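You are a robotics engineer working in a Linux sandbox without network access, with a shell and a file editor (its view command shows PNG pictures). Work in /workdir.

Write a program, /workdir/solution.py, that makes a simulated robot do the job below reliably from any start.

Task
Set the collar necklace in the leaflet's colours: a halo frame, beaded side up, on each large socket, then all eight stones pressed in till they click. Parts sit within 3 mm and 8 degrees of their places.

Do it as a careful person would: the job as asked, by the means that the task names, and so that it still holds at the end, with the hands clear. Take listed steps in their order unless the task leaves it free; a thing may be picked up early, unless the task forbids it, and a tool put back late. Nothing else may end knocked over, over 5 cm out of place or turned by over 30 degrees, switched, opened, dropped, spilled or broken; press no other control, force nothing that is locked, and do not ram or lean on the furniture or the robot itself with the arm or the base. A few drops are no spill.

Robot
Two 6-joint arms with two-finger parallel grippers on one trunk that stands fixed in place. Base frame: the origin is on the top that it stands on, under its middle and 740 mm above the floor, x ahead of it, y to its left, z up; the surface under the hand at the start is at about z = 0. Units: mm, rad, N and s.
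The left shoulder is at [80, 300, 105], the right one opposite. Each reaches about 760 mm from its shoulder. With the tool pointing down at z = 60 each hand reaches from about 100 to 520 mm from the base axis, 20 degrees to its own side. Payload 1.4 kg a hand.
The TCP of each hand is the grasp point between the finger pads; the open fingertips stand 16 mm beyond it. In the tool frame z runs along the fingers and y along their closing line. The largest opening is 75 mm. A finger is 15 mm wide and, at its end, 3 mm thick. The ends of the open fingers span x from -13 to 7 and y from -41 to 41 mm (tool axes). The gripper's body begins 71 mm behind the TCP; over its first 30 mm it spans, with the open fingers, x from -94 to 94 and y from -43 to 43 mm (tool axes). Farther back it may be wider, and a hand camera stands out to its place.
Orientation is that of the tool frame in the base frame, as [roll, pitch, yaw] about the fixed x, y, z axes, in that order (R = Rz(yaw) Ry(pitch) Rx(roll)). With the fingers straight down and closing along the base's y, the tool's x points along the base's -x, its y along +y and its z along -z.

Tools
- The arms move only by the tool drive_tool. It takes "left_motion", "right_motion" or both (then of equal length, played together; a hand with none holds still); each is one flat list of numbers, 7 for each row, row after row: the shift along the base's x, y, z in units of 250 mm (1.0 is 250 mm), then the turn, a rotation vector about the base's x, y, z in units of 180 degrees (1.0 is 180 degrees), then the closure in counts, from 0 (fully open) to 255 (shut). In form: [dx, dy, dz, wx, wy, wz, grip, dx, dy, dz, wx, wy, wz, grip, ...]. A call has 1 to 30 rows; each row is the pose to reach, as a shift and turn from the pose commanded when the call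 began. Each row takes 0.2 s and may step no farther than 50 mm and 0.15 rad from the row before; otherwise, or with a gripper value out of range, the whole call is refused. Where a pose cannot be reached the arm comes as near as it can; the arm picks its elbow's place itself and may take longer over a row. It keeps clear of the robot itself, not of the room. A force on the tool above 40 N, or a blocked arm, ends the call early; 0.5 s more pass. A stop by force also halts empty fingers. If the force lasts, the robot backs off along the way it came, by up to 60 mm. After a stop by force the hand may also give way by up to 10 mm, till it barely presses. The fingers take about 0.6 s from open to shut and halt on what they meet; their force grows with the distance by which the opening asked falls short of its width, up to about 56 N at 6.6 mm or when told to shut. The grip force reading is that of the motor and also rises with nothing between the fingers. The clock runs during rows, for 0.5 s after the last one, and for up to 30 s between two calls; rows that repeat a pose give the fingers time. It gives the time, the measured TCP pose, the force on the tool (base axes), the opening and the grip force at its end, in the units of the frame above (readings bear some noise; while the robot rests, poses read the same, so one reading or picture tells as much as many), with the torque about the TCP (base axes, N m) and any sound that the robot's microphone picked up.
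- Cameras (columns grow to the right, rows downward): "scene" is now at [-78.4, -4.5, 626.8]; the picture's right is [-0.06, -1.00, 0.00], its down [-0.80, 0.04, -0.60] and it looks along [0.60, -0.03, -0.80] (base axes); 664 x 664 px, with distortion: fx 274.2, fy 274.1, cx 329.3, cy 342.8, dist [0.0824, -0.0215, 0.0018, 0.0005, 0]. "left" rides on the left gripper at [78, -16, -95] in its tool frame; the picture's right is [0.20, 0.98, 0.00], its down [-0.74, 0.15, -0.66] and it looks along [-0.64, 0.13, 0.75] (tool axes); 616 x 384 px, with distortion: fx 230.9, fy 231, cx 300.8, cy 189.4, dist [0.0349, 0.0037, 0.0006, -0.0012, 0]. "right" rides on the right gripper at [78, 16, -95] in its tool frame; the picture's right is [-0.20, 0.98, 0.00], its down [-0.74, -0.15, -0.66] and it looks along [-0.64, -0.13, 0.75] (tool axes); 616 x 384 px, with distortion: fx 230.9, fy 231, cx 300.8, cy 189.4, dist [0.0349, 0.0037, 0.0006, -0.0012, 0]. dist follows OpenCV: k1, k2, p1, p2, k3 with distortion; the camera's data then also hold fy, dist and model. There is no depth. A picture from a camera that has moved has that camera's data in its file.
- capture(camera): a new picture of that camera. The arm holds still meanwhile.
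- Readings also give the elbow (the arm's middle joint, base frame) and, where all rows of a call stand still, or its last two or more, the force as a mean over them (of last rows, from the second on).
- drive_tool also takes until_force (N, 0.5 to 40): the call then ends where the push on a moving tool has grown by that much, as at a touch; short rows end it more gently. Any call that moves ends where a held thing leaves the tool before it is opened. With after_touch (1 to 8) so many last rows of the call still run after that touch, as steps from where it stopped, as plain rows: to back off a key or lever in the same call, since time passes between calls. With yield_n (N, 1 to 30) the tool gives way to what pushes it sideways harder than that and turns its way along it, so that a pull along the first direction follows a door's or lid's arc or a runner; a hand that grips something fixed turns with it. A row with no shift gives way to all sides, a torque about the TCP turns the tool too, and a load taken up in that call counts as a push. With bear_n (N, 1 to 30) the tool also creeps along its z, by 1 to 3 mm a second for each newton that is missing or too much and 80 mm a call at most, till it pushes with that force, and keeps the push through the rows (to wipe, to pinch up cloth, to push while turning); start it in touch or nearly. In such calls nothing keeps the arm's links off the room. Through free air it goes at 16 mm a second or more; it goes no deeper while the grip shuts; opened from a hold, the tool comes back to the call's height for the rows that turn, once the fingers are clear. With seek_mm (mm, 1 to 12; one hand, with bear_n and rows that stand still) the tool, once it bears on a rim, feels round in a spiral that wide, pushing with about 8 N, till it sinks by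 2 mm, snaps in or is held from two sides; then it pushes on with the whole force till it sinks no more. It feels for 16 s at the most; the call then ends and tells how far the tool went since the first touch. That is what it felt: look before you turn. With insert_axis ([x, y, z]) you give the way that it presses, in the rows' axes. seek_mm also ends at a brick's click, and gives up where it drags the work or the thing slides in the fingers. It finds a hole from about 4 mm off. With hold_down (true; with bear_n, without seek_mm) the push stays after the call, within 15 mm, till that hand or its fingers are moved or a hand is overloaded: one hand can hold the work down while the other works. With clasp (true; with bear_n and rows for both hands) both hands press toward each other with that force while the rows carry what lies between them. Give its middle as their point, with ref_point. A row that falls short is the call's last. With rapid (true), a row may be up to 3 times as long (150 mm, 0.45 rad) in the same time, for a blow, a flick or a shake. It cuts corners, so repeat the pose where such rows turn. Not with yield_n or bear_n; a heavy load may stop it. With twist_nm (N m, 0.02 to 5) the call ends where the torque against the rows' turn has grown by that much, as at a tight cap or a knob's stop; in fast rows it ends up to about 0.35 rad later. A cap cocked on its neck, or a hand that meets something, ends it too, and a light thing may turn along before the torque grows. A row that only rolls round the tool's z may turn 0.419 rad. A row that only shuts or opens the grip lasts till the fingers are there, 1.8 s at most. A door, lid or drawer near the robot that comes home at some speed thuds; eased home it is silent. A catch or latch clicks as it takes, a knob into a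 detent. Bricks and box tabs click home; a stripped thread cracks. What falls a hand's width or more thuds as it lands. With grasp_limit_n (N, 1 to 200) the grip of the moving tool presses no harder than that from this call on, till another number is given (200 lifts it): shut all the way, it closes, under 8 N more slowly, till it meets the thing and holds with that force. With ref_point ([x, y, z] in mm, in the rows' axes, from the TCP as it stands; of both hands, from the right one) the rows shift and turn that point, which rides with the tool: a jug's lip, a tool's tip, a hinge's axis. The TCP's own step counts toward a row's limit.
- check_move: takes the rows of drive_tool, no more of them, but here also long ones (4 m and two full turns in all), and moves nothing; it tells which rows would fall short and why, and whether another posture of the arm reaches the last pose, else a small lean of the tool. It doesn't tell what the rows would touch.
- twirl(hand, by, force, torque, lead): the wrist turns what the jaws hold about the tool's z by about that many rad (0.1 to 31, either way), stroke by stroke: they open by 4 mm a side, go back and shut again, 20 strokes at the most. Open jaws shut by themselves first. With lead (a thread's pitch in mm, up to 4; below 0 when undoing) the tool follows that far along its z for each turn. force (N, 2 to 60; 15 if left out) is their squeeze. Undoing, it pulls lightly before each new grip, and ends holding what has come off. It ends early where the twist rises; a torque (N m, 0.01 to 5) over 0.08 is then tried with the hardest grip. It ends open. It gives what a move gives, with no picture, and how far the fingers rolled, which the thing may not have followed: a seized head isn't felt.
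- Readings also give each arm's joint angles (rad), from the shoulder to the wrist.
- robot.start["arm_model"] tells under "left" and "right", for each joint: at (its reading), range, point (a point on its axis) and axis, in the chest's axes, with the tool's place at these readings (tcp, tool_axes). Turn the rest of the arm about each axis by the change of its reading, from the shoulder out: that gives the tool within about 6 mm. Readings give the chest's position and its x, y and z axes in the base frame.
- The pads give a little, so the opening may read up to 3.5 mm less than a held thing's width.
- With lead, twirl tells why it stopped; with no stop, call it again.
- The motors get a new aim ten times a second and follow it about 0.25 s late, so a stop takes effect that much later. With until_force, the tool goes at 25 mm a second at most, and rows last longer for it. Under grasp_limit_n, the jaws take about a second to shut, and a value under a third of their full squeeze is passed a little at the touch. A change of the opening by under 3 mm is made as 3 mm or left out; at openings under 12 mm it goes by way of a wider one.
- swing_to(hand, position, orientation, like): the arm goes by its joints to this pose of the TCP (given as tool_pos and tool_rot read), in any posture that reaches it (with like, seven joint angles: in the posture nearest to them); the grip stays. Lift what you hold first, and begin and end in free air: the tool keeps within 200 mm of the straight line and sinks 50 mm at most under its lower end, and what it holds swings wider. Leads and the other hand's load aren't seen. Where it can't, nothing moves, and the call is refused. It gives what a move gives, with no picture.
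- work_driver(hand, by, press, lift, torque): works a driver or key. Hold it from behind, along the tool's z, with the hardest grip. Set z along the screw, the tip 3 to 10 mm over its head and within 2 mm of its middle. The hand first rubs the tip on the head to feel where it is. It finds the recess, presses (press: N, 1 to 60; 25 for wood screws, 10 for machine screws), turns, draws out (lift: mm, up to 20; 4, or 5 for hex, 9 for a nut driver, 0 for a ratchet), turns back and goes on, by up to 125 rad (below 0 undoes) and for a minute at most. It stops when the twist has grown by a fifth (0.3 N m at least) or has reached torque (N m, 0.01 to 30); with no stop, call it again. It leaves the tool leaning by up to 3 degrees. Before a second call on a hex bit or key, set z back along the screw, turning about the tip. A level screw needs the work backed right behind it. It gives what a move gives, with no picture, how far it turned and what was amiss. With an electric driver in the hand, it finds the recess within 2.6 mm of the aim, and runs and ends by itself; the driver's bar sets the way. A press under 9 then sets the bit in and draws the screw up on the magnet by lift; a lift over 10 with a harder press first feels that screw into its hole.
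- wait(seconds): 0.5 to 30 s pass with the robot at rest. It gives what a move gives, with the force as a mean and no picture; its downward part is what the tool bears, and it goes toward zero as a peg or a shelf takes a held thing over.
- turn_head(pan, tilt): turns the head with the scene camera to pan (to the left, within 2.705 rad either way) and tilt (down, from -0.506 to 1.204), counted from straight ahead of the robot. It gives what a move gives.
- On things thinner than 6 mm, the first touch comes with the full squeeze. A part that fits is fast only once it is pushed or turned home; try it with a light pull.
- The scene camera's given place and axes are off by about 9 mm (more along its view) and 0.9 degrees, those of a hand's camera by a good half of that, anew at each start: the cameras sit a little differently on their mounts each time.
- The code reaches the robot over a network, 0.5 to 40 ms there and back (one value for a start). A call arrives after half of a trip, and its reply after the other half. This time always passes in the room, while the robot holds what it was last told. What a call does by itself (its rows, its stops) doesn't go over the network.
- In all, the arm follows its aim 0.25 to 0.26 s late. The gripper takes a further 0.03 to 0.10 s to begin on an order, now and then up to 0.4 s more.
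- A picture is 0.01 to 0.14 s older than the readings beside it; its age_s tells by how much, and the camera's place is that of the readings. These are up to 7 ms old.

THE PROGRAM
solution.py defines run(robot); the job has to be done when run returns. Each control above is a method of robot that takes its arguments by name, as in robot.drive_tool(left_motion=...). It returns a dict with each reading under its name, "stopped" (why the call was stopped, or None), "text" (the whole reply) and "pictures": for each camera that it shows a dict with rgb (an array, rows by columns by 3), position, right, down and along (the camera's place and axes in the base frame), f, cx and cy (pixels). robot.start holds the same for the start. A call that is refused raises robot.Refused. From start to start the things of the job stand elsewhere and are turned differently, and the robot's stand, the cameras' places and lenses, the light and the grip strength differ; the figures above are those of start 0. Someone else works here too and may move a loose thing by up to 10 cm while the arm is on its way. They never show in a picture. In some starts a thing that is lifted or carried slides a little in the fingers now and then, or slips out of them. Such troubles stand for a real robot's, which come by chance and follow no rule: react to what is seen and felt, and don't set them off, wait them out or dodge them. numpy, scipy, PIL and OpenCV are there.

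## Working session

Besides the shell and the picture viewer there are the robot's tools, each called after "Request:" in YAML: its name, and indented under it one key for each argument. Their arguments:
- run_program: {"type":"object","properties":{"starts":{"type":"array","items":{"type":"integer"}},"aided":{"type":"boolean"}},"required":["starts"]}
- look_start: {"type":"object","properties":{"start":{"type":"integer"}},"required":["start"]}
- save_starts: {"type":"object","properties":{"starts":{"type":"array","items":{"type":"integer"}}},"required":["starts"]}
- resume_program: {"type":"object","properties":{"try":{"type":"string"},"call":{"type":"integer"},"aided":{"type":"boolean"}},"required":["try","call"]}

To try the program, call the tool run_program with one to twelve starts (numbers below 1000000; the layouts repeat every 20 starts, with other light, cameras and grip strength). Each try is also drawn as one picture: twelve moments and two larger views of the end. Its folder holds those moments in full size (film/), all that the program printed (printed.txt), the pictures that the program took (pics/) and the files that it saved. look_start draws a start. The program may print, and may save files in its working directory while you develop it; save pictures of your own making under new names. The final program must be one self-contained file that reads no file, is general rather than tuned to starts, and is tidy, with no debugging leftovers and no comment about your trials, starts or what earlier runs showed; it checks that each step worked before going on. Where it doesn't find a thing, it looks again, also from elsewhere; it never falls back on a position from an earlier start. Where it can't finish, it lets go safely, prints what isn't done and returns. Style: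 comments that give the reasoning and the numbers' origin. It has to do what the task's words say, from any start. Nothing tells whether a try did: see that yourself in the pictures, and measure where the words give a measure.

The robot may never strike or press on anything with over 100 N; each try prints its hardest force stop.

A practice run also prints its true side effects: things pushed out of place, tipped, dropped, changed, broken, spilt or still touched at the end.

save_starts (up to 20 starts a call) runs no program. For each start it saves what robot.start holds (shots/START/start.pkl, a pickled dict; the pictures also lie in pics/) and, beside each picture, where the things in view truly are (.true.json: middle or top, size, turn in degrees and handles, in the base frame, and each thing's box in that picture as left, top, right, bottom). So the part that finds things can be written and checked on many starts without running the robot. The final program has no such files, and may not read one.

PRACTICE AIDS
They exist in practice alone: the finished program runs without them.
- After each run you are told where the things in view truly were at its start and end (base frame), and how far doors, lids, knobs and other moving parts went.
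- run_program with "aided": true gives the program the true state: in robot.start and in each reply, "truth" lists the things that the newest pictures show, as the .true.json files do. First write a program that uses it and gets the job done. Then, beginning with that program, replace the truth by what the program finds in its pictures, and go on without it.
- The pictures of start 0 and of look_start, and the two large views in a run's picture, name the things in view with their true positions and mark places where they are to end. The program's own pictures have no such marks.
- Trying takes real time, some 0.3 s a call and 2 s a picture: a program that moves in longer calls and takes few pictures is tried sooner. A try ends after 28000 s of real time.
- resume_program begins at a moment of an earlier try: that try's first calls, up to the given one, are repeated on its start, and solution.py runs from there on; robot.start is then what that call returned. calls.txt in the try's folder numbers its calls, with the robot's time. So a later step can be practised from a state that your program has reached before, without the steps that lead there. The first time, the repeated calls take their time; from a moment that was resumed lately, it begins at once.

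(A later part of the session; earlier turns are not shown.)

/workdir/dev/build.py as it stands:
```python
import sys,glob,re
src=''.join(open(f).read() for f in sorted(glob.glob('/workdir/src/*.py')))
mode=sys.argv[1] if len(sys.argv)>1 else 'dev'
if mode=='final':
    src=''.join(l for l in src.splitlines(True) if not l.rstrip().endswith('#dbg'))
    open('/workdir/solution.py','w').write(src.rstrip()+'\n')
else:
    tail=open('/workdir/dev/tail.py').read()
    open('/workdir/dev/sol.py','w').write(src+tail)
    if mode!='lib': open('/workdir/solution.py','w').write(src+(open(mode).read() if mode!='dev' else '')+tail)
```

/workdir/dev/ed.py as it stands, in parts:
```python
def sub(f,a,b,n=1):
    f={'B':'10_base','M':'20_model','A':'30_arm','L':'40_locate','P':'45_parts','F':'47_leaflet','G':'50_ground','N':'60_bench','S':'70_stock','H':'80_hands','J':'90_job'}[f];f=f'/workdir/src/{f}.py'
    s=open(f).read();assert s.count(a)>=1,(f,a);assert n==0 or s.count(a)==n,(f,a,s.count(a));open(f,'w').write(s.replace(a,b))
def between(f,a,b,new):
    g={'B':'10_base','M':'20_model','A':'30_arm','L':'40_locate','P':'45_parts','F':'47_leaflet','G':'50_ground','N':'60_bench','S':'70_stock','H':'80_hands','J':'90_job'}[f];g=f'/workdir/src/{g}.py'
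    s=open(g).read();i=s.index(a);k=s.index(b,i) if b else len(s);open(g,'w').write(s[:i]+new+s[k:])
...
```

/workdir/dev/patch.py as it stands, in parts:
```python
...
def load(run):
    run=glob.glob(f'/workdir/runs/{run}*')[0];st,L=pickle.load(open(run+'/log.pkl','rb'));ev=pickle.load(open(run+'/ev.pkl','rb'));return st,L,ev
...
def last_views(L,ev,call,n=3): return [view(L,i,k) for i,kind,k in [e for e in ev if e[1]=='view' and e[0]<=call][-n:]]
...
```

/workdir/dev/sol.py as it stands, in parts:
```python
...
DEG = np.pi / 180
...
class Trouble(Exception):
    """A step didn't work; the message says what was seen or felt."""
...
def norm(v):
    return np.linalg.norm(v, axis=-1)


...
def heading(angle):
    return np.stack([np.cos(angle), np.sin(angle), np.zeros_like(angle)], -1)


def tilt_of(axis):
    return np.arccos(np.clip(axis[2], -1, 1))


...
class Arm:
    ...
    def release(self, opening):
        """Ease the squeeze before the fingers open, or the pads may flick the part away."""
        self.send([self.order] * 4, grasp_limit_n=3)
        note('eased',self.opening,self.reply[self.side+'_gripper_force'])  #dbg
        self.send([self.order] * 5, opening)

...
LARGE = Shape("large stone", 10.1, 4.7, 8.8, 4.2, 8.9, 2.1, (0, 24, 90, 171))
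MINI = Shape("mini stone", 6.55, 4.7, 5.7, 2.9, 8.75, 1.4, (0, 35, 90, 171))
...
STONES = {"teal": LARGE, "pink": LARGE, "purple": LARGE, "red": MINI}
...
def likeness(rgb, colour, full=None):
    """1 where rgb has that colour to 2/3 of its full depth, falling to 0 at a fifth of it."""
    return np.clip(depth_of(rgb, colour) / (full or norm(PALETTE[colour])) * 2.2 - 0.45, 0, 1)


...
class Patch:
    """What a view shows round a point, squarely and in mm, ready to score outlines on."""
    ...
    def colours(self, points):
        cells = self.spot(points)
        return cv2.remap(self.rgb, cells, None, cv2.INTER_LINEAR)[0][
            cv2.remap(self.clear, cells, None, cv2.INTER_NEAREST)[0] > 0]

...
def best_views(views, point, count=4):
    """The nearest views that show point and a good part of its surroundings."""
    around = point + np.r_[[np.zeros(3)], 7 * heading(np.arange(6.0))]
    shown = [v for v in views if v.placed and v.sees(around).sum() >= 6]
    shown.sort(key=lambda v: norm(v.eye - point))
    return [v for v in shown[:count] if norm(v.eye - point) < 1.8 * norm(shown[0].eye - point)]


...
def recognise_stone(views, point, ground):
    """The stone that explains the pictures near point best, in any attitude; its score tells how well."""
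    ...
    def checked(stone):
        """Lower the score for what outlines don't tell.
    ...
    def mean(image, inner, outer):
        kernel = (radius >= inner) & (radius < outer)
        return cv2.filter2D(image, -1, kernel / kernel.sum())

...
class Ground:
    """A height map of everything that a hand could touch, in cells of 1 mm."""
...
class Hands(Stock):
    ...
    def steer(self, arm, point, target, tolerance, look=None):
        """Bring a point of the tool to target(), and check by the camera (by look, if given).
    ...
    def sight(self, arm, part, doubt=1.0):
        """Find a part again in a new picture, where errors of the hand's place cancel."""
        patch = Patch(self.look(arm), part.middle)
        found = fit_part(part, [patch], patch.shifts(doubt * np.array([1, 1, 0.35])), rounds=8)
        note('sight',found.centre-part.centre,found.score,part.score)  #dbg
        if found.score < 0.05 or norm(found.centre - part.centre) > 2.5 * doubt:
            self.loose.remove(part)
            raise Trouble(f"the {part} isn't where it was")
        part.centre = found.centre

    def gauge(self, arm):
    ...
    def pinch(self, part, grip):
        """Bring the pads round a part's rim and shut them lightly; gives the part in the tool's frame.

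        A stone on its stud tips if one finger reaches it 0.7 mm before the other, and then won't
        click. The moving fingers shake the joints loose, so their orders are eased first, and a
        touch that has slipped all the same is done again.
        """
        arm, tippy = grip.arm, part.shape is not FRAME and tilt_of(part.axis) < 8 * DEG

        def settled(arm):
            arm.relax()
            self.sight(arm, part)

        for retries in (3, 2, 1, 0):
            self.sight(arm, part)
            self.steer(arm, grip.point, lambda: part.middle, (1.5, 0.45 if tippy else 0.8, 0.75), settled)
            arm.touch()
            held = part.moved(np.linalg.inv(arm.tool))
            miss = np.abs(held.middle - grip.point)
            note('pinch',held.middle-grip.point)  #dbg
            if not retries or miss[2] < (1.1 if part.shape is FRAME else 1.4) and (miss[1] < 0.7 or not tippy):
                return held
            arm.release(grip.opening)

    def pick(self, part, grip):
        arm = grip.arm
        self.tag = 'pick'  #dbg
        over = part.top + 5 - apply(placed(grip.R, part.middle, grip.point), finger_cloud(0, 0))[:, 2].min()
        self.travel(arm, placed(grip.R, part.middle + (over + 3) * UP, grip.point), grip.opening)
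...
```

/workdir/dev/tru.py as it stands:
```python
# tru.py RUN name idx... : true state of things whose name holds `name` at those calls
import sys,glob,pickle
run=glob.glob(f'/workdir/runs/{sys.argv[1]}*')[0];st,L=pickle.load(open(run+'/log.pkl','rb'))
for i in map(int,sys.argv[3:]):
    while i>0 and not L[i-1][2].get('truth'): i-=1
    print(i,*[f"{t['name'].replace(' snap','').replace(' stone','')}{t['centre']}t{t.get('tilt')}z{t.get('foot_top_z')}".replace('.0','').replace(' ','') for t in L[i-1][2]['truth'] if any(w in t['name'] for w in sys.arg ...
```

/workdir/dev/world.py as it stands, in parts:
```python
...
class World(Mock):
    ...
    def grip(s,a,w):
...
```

```bash
cd /workdir && grep -n "!!\|pink" runs/038_start295/notes.txt | grep -v "candidate\|check" | cut -c1-220 | head -70
```

```text
77:[112] stock gold frame[ 20. 135.  18.]0 black frame[ 20. 191.  18.]0 gold frame[-36. 191.  18.]0 black frame[  20. -135.   18.]0 gold frame[  20. -191.   18.]0 pink large stone[26. 35. 17.]0 purple large stone[ 20. -8
136:[231] inspect overturned large stone [-59.8  99.3  18.9] -> ('pink large stone', array([-60.86,  99.59,  18.1 ]), 90, 0.38)
324:[655] inspect pink large stone [-60.86  99.59  18.1 ] -> ('overturned mini stone', array([-61.23, 101.54,  13.75]), 117, 0.15)
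352:[679] stock purple large stone[ 20. -84.  17.]0 red mini stone[-215.  -91.    9.]0 white mini stone[ 64. -62.  17.]0 white mini stone[-99. -82.  16.]35 pink large stone[26. 35. 17.]0 teal large stone[-102.   79.   17
357:[685] inspect pink large stone [-60.91  99.83  19.1 ] -> ('overturned mini stone', array([-60.8 , 101.54,  13.6 ]), 115, 0.02)
358:[685] !!  the pink large stone isn't where it was
386:[701] stock purple large stone[ 20. -84.  17.]0 red mini stone[-215.  -91.    9.]0 white mini stone[ 64. -62.  17.]0 white mini stone[-99. -82.  16.]35 pink large stone[26. 35. 17.]0 teal large stone[-102.   79.   17
392:[717] inspect pink large stone [-61.02  99.29  18.1 ] -> ('white mini stone', array([-58.43, 101.18,  15.46]), 80, -0.1)
393:[717] !!  the pink large stone isn't where it was
422:[734] stock purple large stone[ 20. -84.  17.]0 red mini stone[-215.  -91.    9.]0 white mini stone[ 64. -62.  17.]0 white mini stone[-99. -82.  16.]35 pink large stone[26. 35. 17.]0 teal large stone[-102.   79.   17
452:[793] inspect pink large stone [25.93 35.   16.9 ] -> ('pink large stone', array([25.93, 34.88, 16.9 ]), 0, 0.76)
453:[793] == handle pink large stone [25.93 34.88 16.9 ] 0.00 -> 3
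454:[793] grip pink large stone 0.55 ('right', 55, 0, 1.2, 1.4, 9)
631:[1118] inspect pink large stone [-61.02  99.28  18.95] -> ('overturned mini stone', array([-60.25, 101.08,  13.24]), 118, 0.16)
656:[1139] stock pink large stone[-62.  97.  16.]133
661:[1145] inspect pink large stone [-61.75  97.09  15.91] -> ('white mini stone', array([-60.89, 101.51,  14.96]), 99, -0.16)
662:[1145] !!  the pink large stone isn't where it was
688:[1161] stock pink large stone[-61.  99.  18.]90
693:[1168] inspect pink large stone [-61.08  99.3   18.1 ] -> ('white mini stone', array([-60.02, 100.91,  14.55]), 90, -0.24)
694:[1168] !!  the pink large stone isn't where it was
719:[1190] stock pink large stone[-61.  99.  18.]90
724:[1196] inspect pink large stone [-60.85  99.47  18.1 ] -> ('overturned large stone', array([-62.48,  97.04,  12.42]), 171, -0.05)
725:[1196] !!  the pink large stone isn't where it was
751:[1213] stock pink large stone[-61. 100.  20.]85
756:[1220] inspect pink large stone [-60.86  99.93  19.66] -> ('white mini stone', array([-58.37,  97.43,  14.55]), 90, -0.15)
757:[1220] !!  the pink large stone isn't where it was
781:[1241] stock pink large stone[-61. 100.  18.]90
785:[1247] inspect pink large stone [-60.58  99.83  18.1 ] -> ('pink large stone', array([-60.57, 100.06,  18.1 ]), 90, 0.34)
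786:[1247] == handle pink large stone [-60.57 100.06  18.1 ] 90.00 -> 1
787:[1247] grip pink large stone 6.92 ('left', 30, 31, 1.2, 2.6, 9)
807:[1280] inspect pink large stone [-99.77  81.12  17.78] -> ('pink large stone', array([-102.54,   81.33,   16.9 ]), 0, 0.6)
808:[1280] == handle pink large stone [-102.54   81.33   16.9 ] 0.00 -> 1
809:[1280] grip pink large stone 0.50 ('left', -40, 0, 1.2, 1.4, 9)
```

```bash
cd /workdir && grep -n -B14 -A6 "!!" runs/038_start296/notes.txt | cut -c1-180 | grep -v candidate | head -90; grep -n -B10 -A4 "!!" runs/038_start298/notes.txt | cut -c1-180 | grep -v candidate | head -50
```

```text
74-[93] travel right [-95.39  38.52  38.  ] depth -18.05 0
75-[95] travel right [-101.03   24.91   38.  ] depth -18.28 0
76-[97] travel right [-107.08   47.49   38.  ] depth -12.35 0
77-[100] pale 0.94 [114.91 115.51 112.07]
78-[100] inspect overturned mini stone [-107.     35.75   11.04] -> ('overturned mini stone', array([-107.22,   35.66,   11.04]), 171, 0.56)
79-[100] == handle overturned mini stone [-107.22   35.66   11.04] 171.00 -> None
80-[100] grip overturned mini stone 12.88 ('left', -60, -48, 1.2, 2.6, 9)
81-[101] travel right [-119.86 -184.65  125.  ] depth -2.83 0
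82-[103] travel left [-105.68   32.66   32.61] depth -0.87 0
83-[106] sight [ 1.15  0.88 -0.  ] 0.20 0.56
84-[107] steer 1 [ 0.79  0.78 -1.19]
85-[109] sight [ 1.7   1.53 -0.16] 0.18 0.56
86-[117] blocked 2.10 [0.2, -0.5, 0.1]
87-[119] sight [2.23 1.63 0.08] 0.15 0.56
88:[119] !!  the overturned mini stone isn't where it was
89-[122] travel left [-126.97  485.31  125.  ] depth -1.34 0
90-[124] travel right [-147.92  -19.14   55.  ] depth -3.45 0
91-[126] travel right [-27.92 -19.14  55.  ] depth -12.67 0
92-[128] travel right [-29.89  85.87  55.  ] depth -23.67 0
93-[133] travel right [-147.25   95.75   55.  ] depth -23.93 0
94-[135] travel right [-87.92  30.63  55.  ] depth -23.19 0
--
123-[144] inspect overturned mini stone [-107.1    34.37   11.04] -> ('overturned mini stone', array([-106.91,   35.24,   11.04]), 171, 0.5)
124-[144] stock gold frame[ 20. 135.  18.]0 black frame[ 20. 191.  18.]0 gold frame[-36. 191.  18.]0 black frame[  20. -135.   18.]0 gold frame[  20. -191.   18.]0 pink large stone
125-[144] travel right [-50.13 124.23  38.  ] depth -18.32 0
126-[146] travel right [-55.77 110.62  38.  ] depth -13.40 0
127-[148] travel right [-61.82 133.2   38.  ] depth -17.24 0
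128-[151] pale 0.94 [120.99 122.07 119.11]
129-[151] inspect overturned mini stone [-61.7  121.45  11.04] -> ('overturned mini stone', array([-61.54, 120.56,  11.04]), 171, 0.55)
130-[151] == handle overturned mini stone [-61.54 120.56  11.04] 171.00 -> None
131-[151] grip overturned mini stone 12.40 ('right', -60, 31, 1.2, 2.3, 9)
132-[151] travel right [-61.54 120.66  30.13] depth -18.12 0
133-[155] sight [-0.16 -0.38  0.01] 0.72 0.55
134-[156] steer 1 [ 0.2  -0.82 -1.16]
135-[158] sight [ 0.15  0.08 -0.  ] 0.73 0.55
136-[164] blocked 2.59 [1.0, 0.0, 0.2]
137:[164] !!  the right hand meets something 2.6 mm over its aim
138-[166] travel right [-94.99  34.92  38.  ] depth -16.51 0
139-[168] travel right [-103.96   46.61   38.  ] depth -17.93 0
140-[170] travel right [-101.04   24.44   38.  ] depth -17.79 0
141-[173] pale 0.95 [113.74 114.13 110.64]
142-[173] inspect overturned mini stone [-106.91   35.24   11.04] -> ('overturned mini stone', array([-106.92,   34.58,   11.04]), 171, 0.61)
143-[173] == handle overturned mini stone [-106.92   34.58   11.04] 171.00 -> None
--
506-[925] gauge [-0.3  -1.76 14.51] [-0.24 -0.02 -0.03] 0.07 w 10.50 free [ 0.79 -0.31  0.07] [ 0.  -8.5  0. ] 0.10
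507-[925] stud down 5 1.20 [1.8  0.7  0.23]
508-[935] steer 9 [0.2  0.15 0.71]
509-[937] gauge [-0.11 -2.44 14.61] [ 0.4  -0.64 -0.22] 0.11 w 10.50 free [-0.61 -0.88 -0.21] [  0.   -21.17   0.  ] 0.23
510-[937] stud down 5 -1.20 [-0.92 -0.7  -0.14]
511-[942] steer 4 [-0.17 -0.03  0.9 ]
512-[944] gauge [-0.49 -3.08 14.33] [-0.37 -0.64 -0.29] 0.14 w 10.50 free [-0.6  -0.42 -0.13] [  0.   -23.07   0.  ] 0.21
513-[944] stud down 5 0 [1.17 0.4  0.31]
514-[957] steer 12 [ 0.26  0.17 -0.13]
515-[959] gauge [-0.19 -3.28 14.71] [ 0.56 -0.13 -0.02] 0.12 w 10.50 free [-0.9  -0.09 -0.14] [  0.   -20.96   0.  ] 0.21
516-[959] stud down 5 2.20 [1.58 0.32 0.12]
517-[970] steer 10 [0.66 0.05 0.22]
518-[972] gauge [-1.13 -3.41 14.83] [-0.8 -0.1 -0.1] 0.14 w 10.50 free [ 0.31 -0.13  0.03] [  0.   -17.75   0.  ] 0.21
519-[972] stud down 5 -2.20 [-1.41 -0.15 -0.  ]
520:[973] !!  the white mini stone doesn't find socket 6
521-[974] down [-60.  90.   8.] 0.89 0.26 0.00
522-[975] travel right [-59.6   92.11  22.78] depth -22.56 0
523-[978] gauge [-0.1  -3.42 15.01] [1.1  0.01 0.08] 0.16 w 10.50 free [-0.17 -0.68 -0.06] [  0.   -27.91   0.  ] 0.22
524-[980] steer 2 [ 0.05 -0.66 -0.05]
525-[982] touch [-0.36  0.34  0.33]
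526-[984] eased 11.30 6.90
--
587-[1072] pinch [-1.36 -0.21 -0.07]
588-[1074] gauge [-2.58  0.18 14.07] [-0.07  0.18  0.06] 0.38 w 11.80 free [0.17 0.   0.1 ] [0.   2.46 0.  ] 0.40
589-[1076] gauge [-2.67  0.03 14.01] [-0.09 -0.15 -0.06] 0.30 w 11.80 free [ 0.35 -0.26  0.09] [0.   2.36 0.  ] 0.31
590-[1076] down [10.  0.  8.] 7.13 -89.44 69.44
591-[1076] travel right [10.93  0.5  20.32] depth -25.03 0
592-[1079] gauge [-1.96 -0.01 14.04] [ 0.71 -0.05  0.04] 0.34 w 11.80 free [ 0.48 -0.09  0.21] [0.   5.17 0.  ] 0.38
593-[1081] steer 2 [ 1.62 -0.13 -0.12]
594-[1083] touch [-1.06  0.54  0.35]
595-[1085] eased 12.60 6.00
596-[1087] travel right [17.06 -8.53 38.  ] depth -14.98 0
597-[1089] travel right [11.64 11.72 38.  ] depth -13.52 0
598-[1091] travel right [20.19  3.16 38.  ] depth -16.05 0
599-[1093] pale 0.10 [22.29 27.07 39.69]
600-[1093] inspect white mini stone [10.42  1.13 15.76] -> ('overturned mini stone', array([ 7.58,  0.69, 14.28]), 115, -0.5)
601:[1093] !!  the white mini stone isn't where it was
602-[1094] travel right [90.17 61.13 55.  ] depth -26.16 0
603-[1096] travel right [ 65.31 -39.79  55.  ] depth -23.86 0
604-[1098] travel right [-32.47 -48.99  55.  ] depth -19.54 0
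605-[1100] travel right [-30.5   56.02  55.  ] depth -19.96 0
606-[1102] travel right [15.53 20.21 55.  ] depth -23.71 0
607-[1104] pale 1.00 [218.66 222.68 216.6 ]
247-[427] travel left [-148.31  197.36   38.  ] depth -5.03 0
248-[429] inspect pink large stone [-153.01  208.89   11.74] -> ('pink large stone', array([-153.03,  208.6 ,   11.67]), 42, 0.67)
249-[429] == handle pink large stone [-153.03  208.6    11.67] 42.18 -> 1
250-[435] travel left [-116.86  390.72  125.  ] depth -3.14 1
251-[438] grip pink large stone 4.43 ('right', 0, -38, 1.2, 1.5, 9)
252-[439] travel right [-149.19  208.63   30.26] depth -3.40 0
253-[442] sight [ 0.02 -0.01  0.01] 0.66 0.67
254-[444] steer 2 [-0.03 -0.93  1.11]
255-[446] sight [-0.48  0.19 -0.18] 0.54 0.67
256-[452] blocked 7.45 [1.0, 2.0, 0.4]
257:[452] !!  the right hand meets something 7.5 mm over its aim
258-[461] travel right [-118.45 -279.28  125.  ] depth -2.80 0
259-[465] travel left [-141.44  202.77   38.  ] depth -2.01 0
260-[469] travel left [-148.78  197.13   38.  ] depth -6.03 0
261-[472] travel left [-143.36  217.37   38.  ] depth -5.05 0
```

```bash
cd /workdir && cat dev/patch.py && python3 dev/patch.py 038_start295 655,-61,99,16 685,-61,99,16 717,-61,99,16 1196,-61,99,16 1247,-61,99,16; python3 dev/tru.py 038_start295 pink 655 1247; cat src/20_model.py | head -70
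```

```text
# patch.py RUN call x y z [n] : the patches round a point in the last n views up to that call
import sys,glob,pickle,numpy as np,cv2
sys.path.insert(0,'/workdir/dev')
from sol import *
def load(run):
    run=glob.glob(f'/workdir/runs/{run}*')[0];st,L=pickle.load(open(run+'/log.pkl','rb'));ev=pickle.load(open(run+'/ev.pkl','rb'));return st,L,ev
def view(L,i,k):
    P=dict(L[i-1][2]['pictures'][k['side']]);P['rgb']=cv2.imdecode(P['rgb'],1);v=View(P);v.T=k['mount'];hide_hand(v,k['opening']);v.T=k['T'];v.placed=k['placed'];v.collar=k['collar'];return v
def last_views(L,ev,call,n=3): return [view(L,i,k) for i,kind,k in [e for e in ev if e[1]=='view' and e[0]<=call][-n:]]
if __name__=='__main__':
    st,L,ev=load(sys.argv[1]);rows=[]
    for a in sys.argv[2:]:
        c,x,y,z=map(float,a.split(','))
        rows.append(np.hstack([cv2.resize(Patch(v,np.array([x,y,z])).rgb,None,fx=2,fy=2) for v in last_views(L,ev,c)]))
    cv2.imwrite('/tmp/a.png',np.clip(np.vstack(rows),0,255)[...,::-1].astype(np.uint8))
655 pink[393,-17,15]t0z[8,21] pink[304,46,18]t90z[4,32]
1247 pink[323,-89,17]t0z[11,24] pink[304,46,18]t90z[4,32]

# ------------------------------------------------------- the kit's measures
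# All in mm, measured by fitting these outlines to hand camera pictures. The job is worked in
# the board's frame: the origin on the table under its middle, x away from the robot.

BOARD_HALF = np.array([145.0, 250.0])
BOARD_Z, RIM_Z = 8.0, 12.0
POSTS = np.array([(20, 135), (20, 191), (-36, 191), (20, -135), (20, -191)], float)
POST_R, POST_Z, POST_SEAT = 5.73, 18.0, 15.1   # the white posts that the frames come on
HOLDERS = [(x, y, 6.38, 3.07) for x, y in [(-36, 135), (-92, 135), (-36, -135), (-36, -191), (-92, -135)]]
HOLDERS += [(x, y, 5.05, 2.24) for x, y in [(-92, 191), (-92, -191), (76, -135)]]   # x, y, radius, bore
HOLDER_Z = 14.5
RIM_WIDTH = 6.0
LEAFLET_X, LEAFLET_LEAN = 168.0, 31.5 * DEG     # its lower edge behind the board, and how it leans back

# The collar's frame has its origin in the middle of the neck ring; its sockets lie on two arcs
# towards -x, listed from +y to -y (from left to right for the robot).
COLLAR_ON_BOARD = (30.0, 0.0)
PLATE_Z, SOCKET_Z = 10.3, 14.0
CLICK_DEPTH = 4.1                              # of a stud's tip under its socket's top, once home
NECK_R, BAND_R = 59.16, 66.74
LARGE_AT, LARGE_ARC, LARGE_LOBE = np.array([-54, -27, 0, 27, 54]) * DEG, 83.0, 16.66
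MINI_AT, MINI_ARC, MINI_LOBE, STEM = np.array([-19, 0, 19]) * DEG, 118.0, 10.69, 7.28
SOCKETS = np.r_[-LARGE_ARC * heading(LARGE_AT), -MINI_ARC * heading(MINI_AT)] + SOCKET_Z * UP

RED, BLUE, WARM = np.array([1.0, 0, 0]), np.array([0, 0, 1.0]), np.array([0.7, 0.3, 0])

# A finger's outline as its camera sees it: tool x, distance outward from the pad, tool z. It runs
# down the far edge, over the tip and up the outside; the ends lead on into the gripper's body.
FINGER = np.array([[-50.86, 2.31, -35.0], [-6.38, -0.45, 14.39], [4.95, 0.47, 16.96],
                   [6.19, 2.72, 16.37], [6.31, 7.58, -11.45], [6.35, 22.81, -48.0]])
TIP = np.array([-0.5, 0.0, 16.9])              # the middle between the fingers' ends
# The gripper's body and the wrist, as tool x, half width and z. The fingers' roots and the camera's
# radius were measured by leaning the hand till it met the table; the rest is the robot's data.
BODY = np.array([(x, y, z) for x, half, z in ((-100, 43, -57), (-80, 43, -60), (-60, 43, -65), (-40, 43, -71),
                                              (-10, 43, -71), (20, 43, -71), (20, 43, -101), (-94, 43, -101),
                                              (50, 15, -95), (-50, 45, -170), (45, 45, -170))
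                 for y in np.linspace(-half, half, 7)])
CAMERA_R = 16.0


def placed(R, where, point=TIP):
    """The pose with axes R that has its point at where."""
    return pose(R, np.asarray(where, float) - R @ point)


def arc(centre, radius, first, last, z, count, inward=False):
    """Points and tangents of a level arc; its inside is the bright side unless inward."""
    a = np.linspace(first, last, count)
    points = np.r_[centre[:2], z] - radius * heading(a)
    return points, heading(a + (np.pi / 2 if inward else -np.pi / 2))


def joined(pieces):
    return [np.concatenate(column) for column in zip(*pieces)]


def collar_outline():
    middle = np.zeros(2)
    pieces = [arc(middle, NECK_R, -148 * DEG, 148 * DEG, PLATE_Z, 100, inward=True)]
    for s in (1, -1):
        pieces.append(arc(middle, BAND_R, s * 74 * DEG, s * 148 * DEG, PLATE_Z, 28))
        for k, first, last, count in ((2, -5, 165, 22), (1, 20, 85, 8), (0, 37, 58, 3)):
            pieces.append(arc(SOCKETS[2 + s * k], LARGE_LOBE, s * first * DEG, s * last * DEG, PLATE_Z, count))
    for socket, a in zip(SOCKETS[5:], MINI_AT):
        pieces.append(arc(socket, MINI_LOBE, a - 120 * DEG, a + 120 * DEG, PLATE_Z, 20))
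        for s in (1, -1):
            stem = -np.outer([101, 104, 107], heading(a)) + s * STEM * heading(a + np.pi / 2) + PLATE_Z * UP
            pieces.append((stem, np.tile(-s * heading(a), (3, 1))))
    return joined(pieces)
```

View /tmp/a.png

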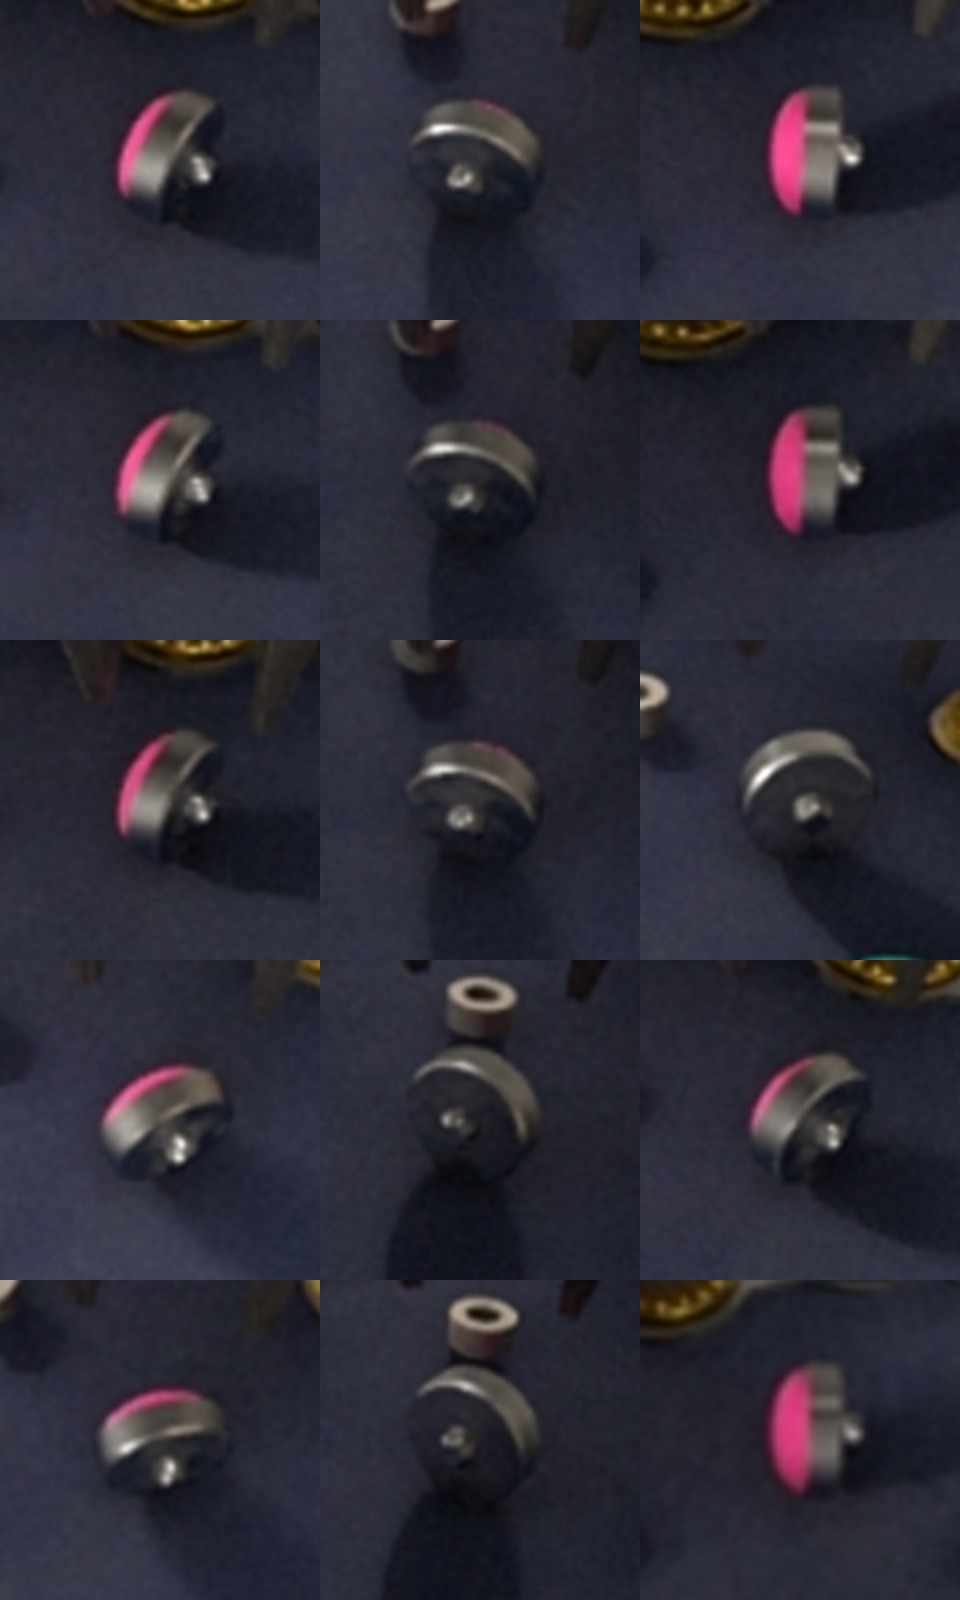

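```bash
cd /workdir && cp -r src /tmp/src_v038 && cat dev/insp.py && cat dev/ed.py && cat dev/tail.py | head -60
```

```text
# insp.py RUNS : re-run the close inspections of pale stones, against the truth
import sys,glob,re,pickle,numpy as np
sys.path.insert(0,'/workdir/dev')
from patch import *
import sol
from multiprocessing import Pool
def one(run):
    out=[]
    try: st,L,ev=load(run.split('/')[-1])
    except Exception: return out
    if not st.get('truth'): return out
    for n in open(run+'/notes.txt'):
        m=re.match(r'\[(\d+)\] inspect (white|overturned) \w+ stone \[(.*?)\]',n)
        if not m: continue
        i=int(m[1]);p=np.array(m[3].split(),float)
        vs=last_views(L,ev,i)
        T=[x for k in range(i-8,i) for x in (L[k][2].get('truth') or [])]
        b=[x for x in T+st['truth'] if 'board' in x['name']][0]
        sol._NOTES.clear()
        s=recognise_stone(vs,p-2*UP*(m[2]=='white'),Ground(vs[-1].collar,[]))
        if s is None: continue
        pale=[float(t.split()[2]) for t in sol._NOTES if 'pale' in t]
        c=s.middle[:2]+np.array(b['centre'][:2])
        d=min([norm(np.array(x['centre'][:2])-c) for x in T if 'snap' in x['name']] or [99])
        out.append((run[-12:],i,str(s),s.centre.round(1),round(tilt_of(s.axis)/DEG),round(float(s.score),2),pale,round(d,1)))
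    return out
if __name__=='__main__':
    runs=sorted(sum([glob.glob(f'/workdir/runs/{r}*') for r in sys.argv[1:]],[]))
    R=sum(Pool(2).map(one,runs),[]);pickle.dump(R,open('/tmp/insp.pkl','wb'))
    real=[r for r in R if r[-1]<4.5];fake=[r for r in R if r[-1]>=4.5]
    print(len(real),len(fake))
    for r in sorted(real,key=lambda r:r[5])[:14]: print('real',*r)
    for r in sorted(fake,key=lambda r:-r[5])[:24]: print('fake',*r)
def sub(f,a,b,n=1):
    f={'B':'10_base','M':'20_model','A':'30_arm','L':'40_locate','P':'45_parts','F':'47_leaflet','G':'50_ground','N':'60_bench','S':'70_stock','H':'80_hands','J':'90_job'}[f];f=f'/workdir/src/{f}.py'
    s=open(f).read();assert s.count(a)>=1,(f,a);assert n==0 or s.count(a)==n,(f,a,s.count(a));open(f,'w').write(s.replace(a,b))
def between(f,a,b,new):
    g={'B':'10_base','M':'20_model','A':'30_arm','L':'40_locate','P':'45_parts','F':'47_leaflet','G':'50_ground','N':'60_bench','S':'70_stock','H':'80_hands','J':'90_job'}[f];g=f'/workdir/src/{g}.py'
    s=open(g).read();i=s.index(a);k=s.index(b,i) if b else len(s);open(g,'w').write(s[:i]+new+s[k:])
B,M,A,L,P,F,G,N,S,H,J='BMALPFGNSHJ'

import pickle as _pk, time as _tm, traceback as _tb
np.set_printoptions(precision=2,suppress=True,linewidth=200)
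_NOTES=[];_LOG=[];_EV=[]
def note(*a):
    s=' '.join(f'{x:.2f}' if isinstance(x,(float,np.floating)) else str(x) for x in a);_NOTES.append(f'[{len(_LOG)}] '+s)
    if globals().get('_ECHO'): print(_NOTES[-1])
def event(kind,**k):
    import copy
    _EV.append((len(_LOG),kind,copy.deepcopy(k)))
class _Spy:
    def __init__(s,r): s._r=r;s.start=r.start;s.Refused=r.Refused;s.truth=r.start.get('truth')
    def __getattr__(s,n):
        def f(**k):
            r=getattr(s._r,n)(**k);c=dict(r)
            if r.get('pictures'): c['pictures']={h:{**P,'rgb':cv2.imencode('.png',np.asarray(P['rgb']))[1]} for h,P in r['pictures'].items()}
            if r.get('truth'): s.truth=r['truth']
            _LOG.append((n,k,c));return r
        return f
_run=globals().get('run')
def run(robot):
    t=_tm.time()
    try: _run(_Spy(robot))
    except Exception: note(_tb.format_exc());print(_tb.format_exc()[-900:])
    finally:
        _pk.dump((robot.start,_LOG),open('log.pkl','wb'));open('notes.txt','w').write('\n'.join(_NOTES)+'\n');_pk.dump(_EV,open('ev.pkl','wb'))
        print('calls',len(_LOG),'real s',round(_tm.time()-t),'cpu',round(_tm.process_time()))
```

```bash
cd /workdir && python3 - <<'E'
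import sys;sys.path.insert(0,'/workdir/dev')
from ed import *
between(P,'def recognise_stone(','    def checked(stone):','''def recognise_stone(views, point, ground):
    """The stone that explains the pictures near point best, in any attitude; its score tells how well."""
    views = best_views(views, point)
    if not views:
        return None
    patches = [Patch(v, point) for v in views]
    circle = heading(np.arange(12) * np.pi / 6)
    near = np.concatenate([p.colours(point + r * circle) for p in patches for r in (1.5, 3, 4.5, 6)])
    wide = np.concatenate([p.colours(point + r * circle[:, :2] @ p.plane) for p in patches for r in range(1, 10)])
    colour = max(STONES, key=lambda name: likeness(near, name).mean() + likeness(wide, name).mean())
    coloured, pale = [(STONES[colour], colour)], [(MINI, "white"), (LARGE, None)]
    # From behind, a stone on its rim shows no more than a sliver of its colour.
    guesses = ([coloured] if likeness(near, colour).mean() > 0.12 else
               [coloured, pale] if likeness(wide, colour).mean() > 0.01 else [pale])
    return max((fit_stone(patches, point, ground, kinds, colour) for kinds in guesses), key=lambda stone: stone.score)


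def fit_stone(patches, point, ground, kinds, colour):
    """The best fit near point among kinds, which are pairs of shape and colour; colour is the likeliest one."""

''')
E
python3 dev/build.py lib && cat > /tmp/t1.py <<'E'
import sys;sys.path.insert(0,'/workdir/dev')
from patch import *
st,L,ev=load('038_start295')
for c in (655,685,717,1118,1145,1168,1196,1220,1247):
    vs=last_views(L,ev,c);s=recognise_stone(vs,np.array([-61,99.5,18.]),Ground(vs[-1].collar,[]))
    print(c,s,s.centre,round(tilt_of(s.axis)/DEG),round(s.score,2))
E
python3 /tmp/t1.py
```

```text
655 pink large stone [-60.91  99.86  18.1 ] 90 0.35
685 pink large stone [-60.86  99.89  18.1 ] 90 0.36
717 pink large stone [-60.24  99.27  18.1 ] 90 0.34
1118 pink large stone [-60.82  99.82  18.1 ] 90 0.32
1145 pink large stone [-60.16  99.6   18.1 ] 90 0.36
1168 pink large stone [-60.99 100.59  18.97] 86 0.3
1196 pink large stone [-60.51 100.31  18.1 ] 90 0.4
1220 pink large stone [-60.17  99.47  18.1 ] 90 0.34
1247 pink large stone [-60.57 100.03  18.1 ] 90 0.34
```

```bash
cd /workdir && sed -n 484,506p runs/038_start296/notes.txt | cut -c1-170; python3 dev/tru.py 038_start296 white 885 895 900 905 912 925 972 990| cut -c1-200; cat dev/pic.py | head -30
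```

```text
[860] sight [-0.04  0.36 -0.03] 0.51 0.42
[872] sight [ 0.09 -0.03  0.  ] 0.48 0.42
[872] steer 16 [-0.77  0.13  0.66]
[873] soft 12.60
[873] pinch [ 0.36 -1.01 -0.6 ]
[874] eased 12.60 5.80
[876] sight [-1.17  1.59 -0.13] 0.35 0.42
[886] sight [-0.12 -0.19  0.02] 0.33 0.42
[886] steer 9 [ 0.07 -0.34  0.07]
[887] soft 11.80
[887] pinch [-0.56  0.33  0.97]
[889] gauge [ 0.33 -0.74 13.84] [-0.31 -0.74 -0.28] 0.11 w 10.90 free [ 0.13 -2.25 -0.28] [  0.   -10.07   0.  ] 0.24
[891] gauge [ 0.06 -0.64 13.86] [-0.27  0.1   0.02] 0.11 w 10.70 free [0.17 0.27 0.04] [ 0.   -8.14  0.  ] 0.14
[891] travel right [-78.84  41.68  31.7 ] depth -13.62 0
[894] gauge [-0.17 -0.65 13.83] [-0.23 -0.02 -0.02] 0.04 w 10.70 free [0.13 0.03 0.02] [ 0.   -2.51  0.  ] 0.04
[901] steer 7 [ 0.29 -0.05 -0.31]
[903] gauge [ 0.07 -1.33 13.6 ] [ 0.24 -0.68 -0.23] 0.09 w 10.70 free [-0.03 -0.14 -0.02] [0.   0.63 0.  ] 0.09
[903] stud down 5 0 [0.68 0.07 0.91]
[909] steer 5 [ 0.31 -0.09 -0.35]
[911] gauge [-0.06 -1.73 14.53] [ 0.53 -0.26 -0.06] 0.12 w 10.70 free [ 0.19 -0.61 -0.03] [0.   3.82 0.  ] 0.13
[911] stud down 5 0 [-0.19  0.23 -0.23]
[923] steer 11 [-0.26 -0.21 -0.62]
[925] gauge [-0.3  -1.76 14.51] [-0.24 -0.02 -0.03] 0.07 w 10.50 free [ 0.79 -0.31  0.07] [ 0.  -8.5  0. ] 0.10
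885 whitemini[385,-161,15]t90z[7,22] whitemini[494,-116,13]t34z[3,23]
895 whitemini[385,-161,15]t90z[7,22] whitemini[288,-110,20]t41z[10,31]
900 whitemini[385,-161,15]t90z[7,22] whitemini[289,-110,21]t42z[10,31]
905 whitemini[385,-161,15]t90z[7,22] whitemini[288,-109,22]t43z[11,32]
912 whitemini[385,-161,15]t90z[7,22] whitemini[289,-109,22]t43z[12,32]
925 whitemini[385,-161,15]t90z[7,22] whitemini[290,-109,20]t44z[9,30]
972 whitemini[385,-161,15]t90z[7,22] whitemini[286,-108,20]t45z[9,30]
990 whitemini[385,-161,15]t90z[7,22] whitemini[307,-57,13]t35z[3,23]
# pic.py run mode idx...   mode: full | tip ; index = number of calls done (nearest capture at or before)
import sys,pickle,cv2,numpy as np,glob
run=glob.glob(f'/workdir/runs/{sys.argv[1]}*')[0];st,L=pickle.load(open(run+'/log.pkl','rb'));mode=sys.argv[2];o=[]
for a in sys.argv[3:]:
    i=int(a)
    while i>0 and L[i-1][0]!='capture': i-=1
    h,P=list(L[i-1][2]['pictures'].items())[0];im=cv2.imdecode(P['rgb'],1)[...,::-1]
    if h!='scene': im=im[::-1,::-1]
    else: im=cv2.resize(im[200:584,24:640],(616,384))
    if mode=='tip': im=cv2.resize(im[140:290,240:390],(300,300),interpolation=cv2.INTER_CUBIC)
    im=np.ascontiguousarray(im);cv2.putText(im,f'{i} {h}',(3,14),0,.5,(0,255,255),1);o.append(im)
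n=min(len(o),5 if mode=='tip' else 3 if len(o)>4 else 2)
while len(o)%n: o.append(o[0]*0)
cv2.imwrite('/tmp/a.png',np.vstack([np.hstack(o[i:i+n]) for i in range(0,len(o),n)]))
```

```bash
cd /workdir && python3 - <<'E'
import sys;sys.path.insert(0,'/workdir/dev')
from ed import *
sub(H,'''        for retries in (3, 2, 1, 0):
            self.sight(arm, part)
            self.steer(''','''        self.sight(arm, part)
        for retries in (3, 2, 1, 0):
            self.steer(''')
sub(H,'''            arm.release(grip.opening)

    def pick(''','''            arm.release(grip.opening)
            # Tipping over takes a stone's rim 2 mm aside.
            if self.sight(arm, part) > 1.3 and tippy:
                raise Trouble(f"the {part} has moved at the touch")

    def pick(''')
sub(H,'''        """Find a part again in a new picture, where errors of the hand's place cancel."""''','''        """Find a part again in a new picture, where errors of the hand's place cancel; gives its shift."""''')
sub(H,'''        if found.score < 0.05 or norm(found.centre - part.centre) > 2.5 * doubt:
            self.loose.remove(part)
            raise Trouble(f"the {part} isn't where it was")
        part.centre = found.centre
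''','''        shift = norm(found.centre - part.centre)
        if found.score < 0.05 or shift > 2.5 * doubt:
            self.loose.remove(part)
            raise Trouble(f"the {part} isn't where it was")
        part.centre = found.centre
        return shift
''')
E
python3 dev/build.py dev
```

```text
(no output)
```

Request:
run_program:
  starts: [317,337]
  aided: true

```text
start 317: the program ran to its end; ended at 9368 s after 7222 calls; force stops 0; side effects: none; picture: runs/039_start317/film.png
truly, at the start (base frame, mm): gold halo frame middle [287.0, 33.0, 17.0], turned -90.0 degrees; black halo frame middle [287.0, 89.0, 17.0], turned -90.0 degrees; gold halo frame middle [287.0, -293.0, 17.0], turned -90.0 degrees; black halo frame middle [287.0, -237.0, 17.0], turned -90.0 degrees; gold halo frame middle [231.0, 89.0, 17.0], turned -90.0 degrees; teal snap stone middle [337.0, -302.0, 15.0], turned 149.0 degrees; pink snap stone middle [269.0, -22.0, 15.0], turned 65.0 degrees; purple snap stone middle [410.0, -64.0, 19.0], turned 59.0 degrees; pink snap stone middle [131.0, -101.0, 15.0], turned -96.0 degrees; teal snap stone middle [197.0, -130.0, 17.0], turned 40.0 degrees; white mini snap middle [217.0, -83.0, 15.0], turned 120.0 degrees; red mini snap middle [114.0, -207.0, 5.0], turned 65.0 degrees; necklace leaflet middle [537.0, -102.0, 133.0], turned -90.0 degrees; necklace project board middle [267.0, -102.0, 9.0], turned -90.0 degrees; collar necklace middle [263.0, -102.0, 11.0], turned -90.0 degrees
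truly, at the end (base frame, mm): gold halo frame middle [214.0, -100.0, 12.0], turned 1.0 degrees; black halo frame middle [224.0, -62.0, 12.0], turned -113.0 degrees; gold halo frame middle [248.0, -167.0, 12.0], turned -127.0 degrees; black halo frame middle [223.0, -138.0, 12.0], turned -65.0 degrees; gold halo frame middle [249.0, -33.0, 12.0], turned -94.0 degrees; teal snap stone middle [248.0, -168.0, 17.0], turned 144.0 degrees; pink snap stone middle [223.0, -138.0, 17.0], turned 105.0 degrees; purple snap stone middle [433.0, -64.0, 7.0], turned 128.0 degrees; pink snap stone middle [224.0, -63.0, 17.0], turned -102.0 degrees; teal snap stone middle [249.0, -33.0, 17.0], turned -16.0 degrees; white mini snap middle [186.0, -61.0, 16.0], turned 130.0 degrees; red mini snap middle [114.0, -207.0, 5.0], turned 65.0 degrees; white mini snap middle [185.0, -138.0, 16.0], turned 5.0 degrees; collar necklace middle [263.0, -101.0, 11.0], turned -91.0 degrees; necklace project board middle [267.0, -102.0, 9.0], turned -90.0 degrees; necklace leaflet middle [537.0, -102.0, 133.0], turned -90.0 degrees
Setback: the purple large stone isn't where it was.
Setback: no hand can get at the red mini stone.
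Setback: no hand can get at the red mini stone.
Setback: no hand can get at the red mini stone.
Setback: no hand can get at the red mini stone.
Setback: no hand can get at the red mini stone.
  return _methods._mean(a, axis=axis, dtype=dtype,
  ret = um.true_divide(
Setback: no hand can get at the red mini stone.
Setback: no hand can get at the red mini stone.
Setback: no hand can get at the red mini stone.
Setback: no hand can get at the red mini stone.
Setback: no hand can get at the red mini stone.
Setback: no hand can get at the red mini stone.
Setback: no hand can get at the red mini stone.
Setback: no hand can get at the red mini stone.
Setback: no hand can get at the red mini stone.
Setback: no hand can get at the red mini stone.
Setback: no hand can get at the red mini stone.
Setback: a part is missing.
Setback: a part is missing.
Setback: a part is missing.
Setback: a part is missing.
Not done: the stone in socket 3, the stone in socket 7.
calls 7222 real s 5735 cpu 1900

start 337: the program ran to its end; ended at 1718 s after 1656 calls; force stops 0; side effects: none; picture: runs/039_start337/film.png
truly, at the start (base frame, mm): gold halo frame middle [287.0, 33.0, 17.0], turned -90.0 degrees; black halo frame middle [287.0, 89.0, 17.0], turned -90.0 degrees; gold halo frame middle [287.0, -293.0, 17.0], turned -90.0 degrees; black halo frame middle [287.0, -237.0, 17.0], turned -90.0 degrees; gold halo frame middle [231.0, 89.0, 17.0], turned -90.0 degrees; teal snap stone middle [337.0, -302.0, 15.0], turned 149.0 degrees; pink snap stone middle [269.0, -22.0, 15.0], turned 65.0 degrees; purple snap stone middle [410.0, -64.0, 19.0], turned 59.0 degrees; pink snap stone middle [131.0, -101.0, 15.0], turned -96.0 degrees; teal snap stone middle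 [197.0, -130.0, 17.0], turned 40.0 degrees; white mini snap middle [217.0, -83.0, 15.0], turned 120.0 degrees; red mini snap middle [114.0, -207.0, 5.0], turned 65.0 degrees; white mini snap middle [291.0, -149.0, 14.0], turned 31.0 degrees; necklace leaflet middle [537.0, -102.0, 133.0], turned -90.0 degrees; necklace project board middle [267.0, -102.0, 9.0], turned -90.0 degrees; collar necklace middle [263.0, -102.0, 11.0], turned -90.0 degrees
truly, at the end (base frame, mm): gold halo frame middle [217.0, -103.0, 12.0], turned -94.0 degrees; gold halo frame middle [250.0, -170.0, 12.0], turned -128.0 degrees; black halo frame middle [225.0, -140.0, 12.0], turned -65.0 degrees; gold halo frame middle [251.0, -36.0, 12.0], turned -95.0 degrees; teal snap stone middle [250.0, -170.0, 17.0], turned 160.0 degrees; purple snap stone middle [217.0, -103.0, 17.0], turned -10.0 degrees; pink snap stone middle [225.0, -140.0, 17.0], turned -62.0 degrees; teal snap stone middle [251.0, -36.0, 17.0], turned -40.0 degrees; red mini snap middle [114.0, -207.0, 5.0], turned 65.0 degrees; white mini snap middle [188.0, -141.0, 16.0], turned -42.0 degrees; collar necklace middle [265.0, -103.0, 11.0], turned -90.0 degrees; necklace project board middle [267.0, -102.0, 9.0], turned -90.0 degrees; necklace leaflet middle [537.0, -102.0, 133.0], turned -90.0 degrees
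Setback: the purple large stone has moved at the touch.
Setback: no hand can get at the red mini stone.
Setback: no hand can get at the red mini stone.
Setback: no hand can get at the red mini stone.
Setback: no hand can get at the red mini stone.
Setback: no hand can get at the red mini stone.
Setback: no hand can get at the red mini stone.
Setback: the left hand ends 553 mm short of its goal; it was held back.
Setback: the left hand ends 574 mm short of its goal; it was held back.
Setback: the left hand finds no free way.
Setback: the left hand finds no free way.
Setback: the left hand finds no free way.
Setback: the left hand finds no free way.
Setback: the left hand finds no free way.
Setback: the left hand finds no free way.
Setback: the left hand finds no free way.
Setback: the left hand finds no free way.
Setback: the left hand finds no free way.
Setback: the left hand finds no free way.
Setback: the left hand finds no free way.
Setback: the left hand finds no free way.
Setback: the left hand finds no free way.
Setback: the left hand finds no free way.
Not done: the stone in socket 7.
calls 1656 real s 1127 cpu 255
```

```bash
cd /workdir; grep -n "purple\|!!" runs/039_start317/notes.txt | cut -c1-150 | grep -v "stock" | head -40; python3 dev/tru.py 039_start317 purple 1 60 100 120 140 160 180 200 300 400 500 600
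```

```text
35:[81] candidate purple large stone [142.82  38.3   20.9 ] 0.00 0.88 2
311:[647] inspect purple large stone [142.82  38.3   20.9 ] -> ('purple large stone', array([142.52,  38.28,  19.91]), 2, 0.52)
312:[647] == handle purple large stone [142.52  38.28  19.91] 1.81 -> 2
314:[659] grip purple large stone 1.23 ('right', 145, 0, 1.2, 1.4, 9)
328:[689] !!  the purple large stone isn't where it was
553:[1130] !!  no hand can get at the red mini stone
696:[1432] !!  no hand can get at the red mini stone
859:[1780] !!  no hand can get at the red mini stone
999:[2087] !!  no hand can get at the red mini stone
1143:[2435] !!  no hand can get at the red mini stone
1286:[2734] !!  no hand can get at the red mini stone
1445:[3083] !!  no hand can get at the red mini stone
1593:[3388] !!  no hand can get at the red mini stone
1741:[3721] !!  no hand can get at the red mini stone
1867:[4057] !!  no hand can get at the red mini stone
2017:[4428] !!  no hand can get at the red mini stone
2167:[4755] !!  no hand can get at the red mini stone
2303:[5103] !!  no hand can get at the red mini stone
2472:[5478] !!  no hand can get at the red mini stone
2604:[5772] !!  no hand can get at the red mini stone
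2754:[6055] !!  no hand can get at the red mini stone
2903:[6338] !!  a part is missing
3018:[6541] !!  a part is missing
3150:[6766] !!  a part is missing
3265:[6973] !!  a part is missing
1 purple[410,-64,19]t0z[12,25]
60 purple[410,-64,19]t0z[12,25]
100 purple[410,-64,19]t0z[12,25]
120 purple[410,-64,19]t0z[12,25]
140 purple[410,-64,19]t0z[12,25]
160 purple[410,-64,19]t0z[12,25]
180 purple[410,-64,19]t0z[12,25]
200 purple[410,-64,19]t0z[12,25]
300 purple[410,-64,19]t0z[12,25]
400 purple[410,-64,19]t0z[12,25]
500 purple[410,-64,19]t0z[12,25]
600 purple[410,-64,19]t0z[12,25]
```

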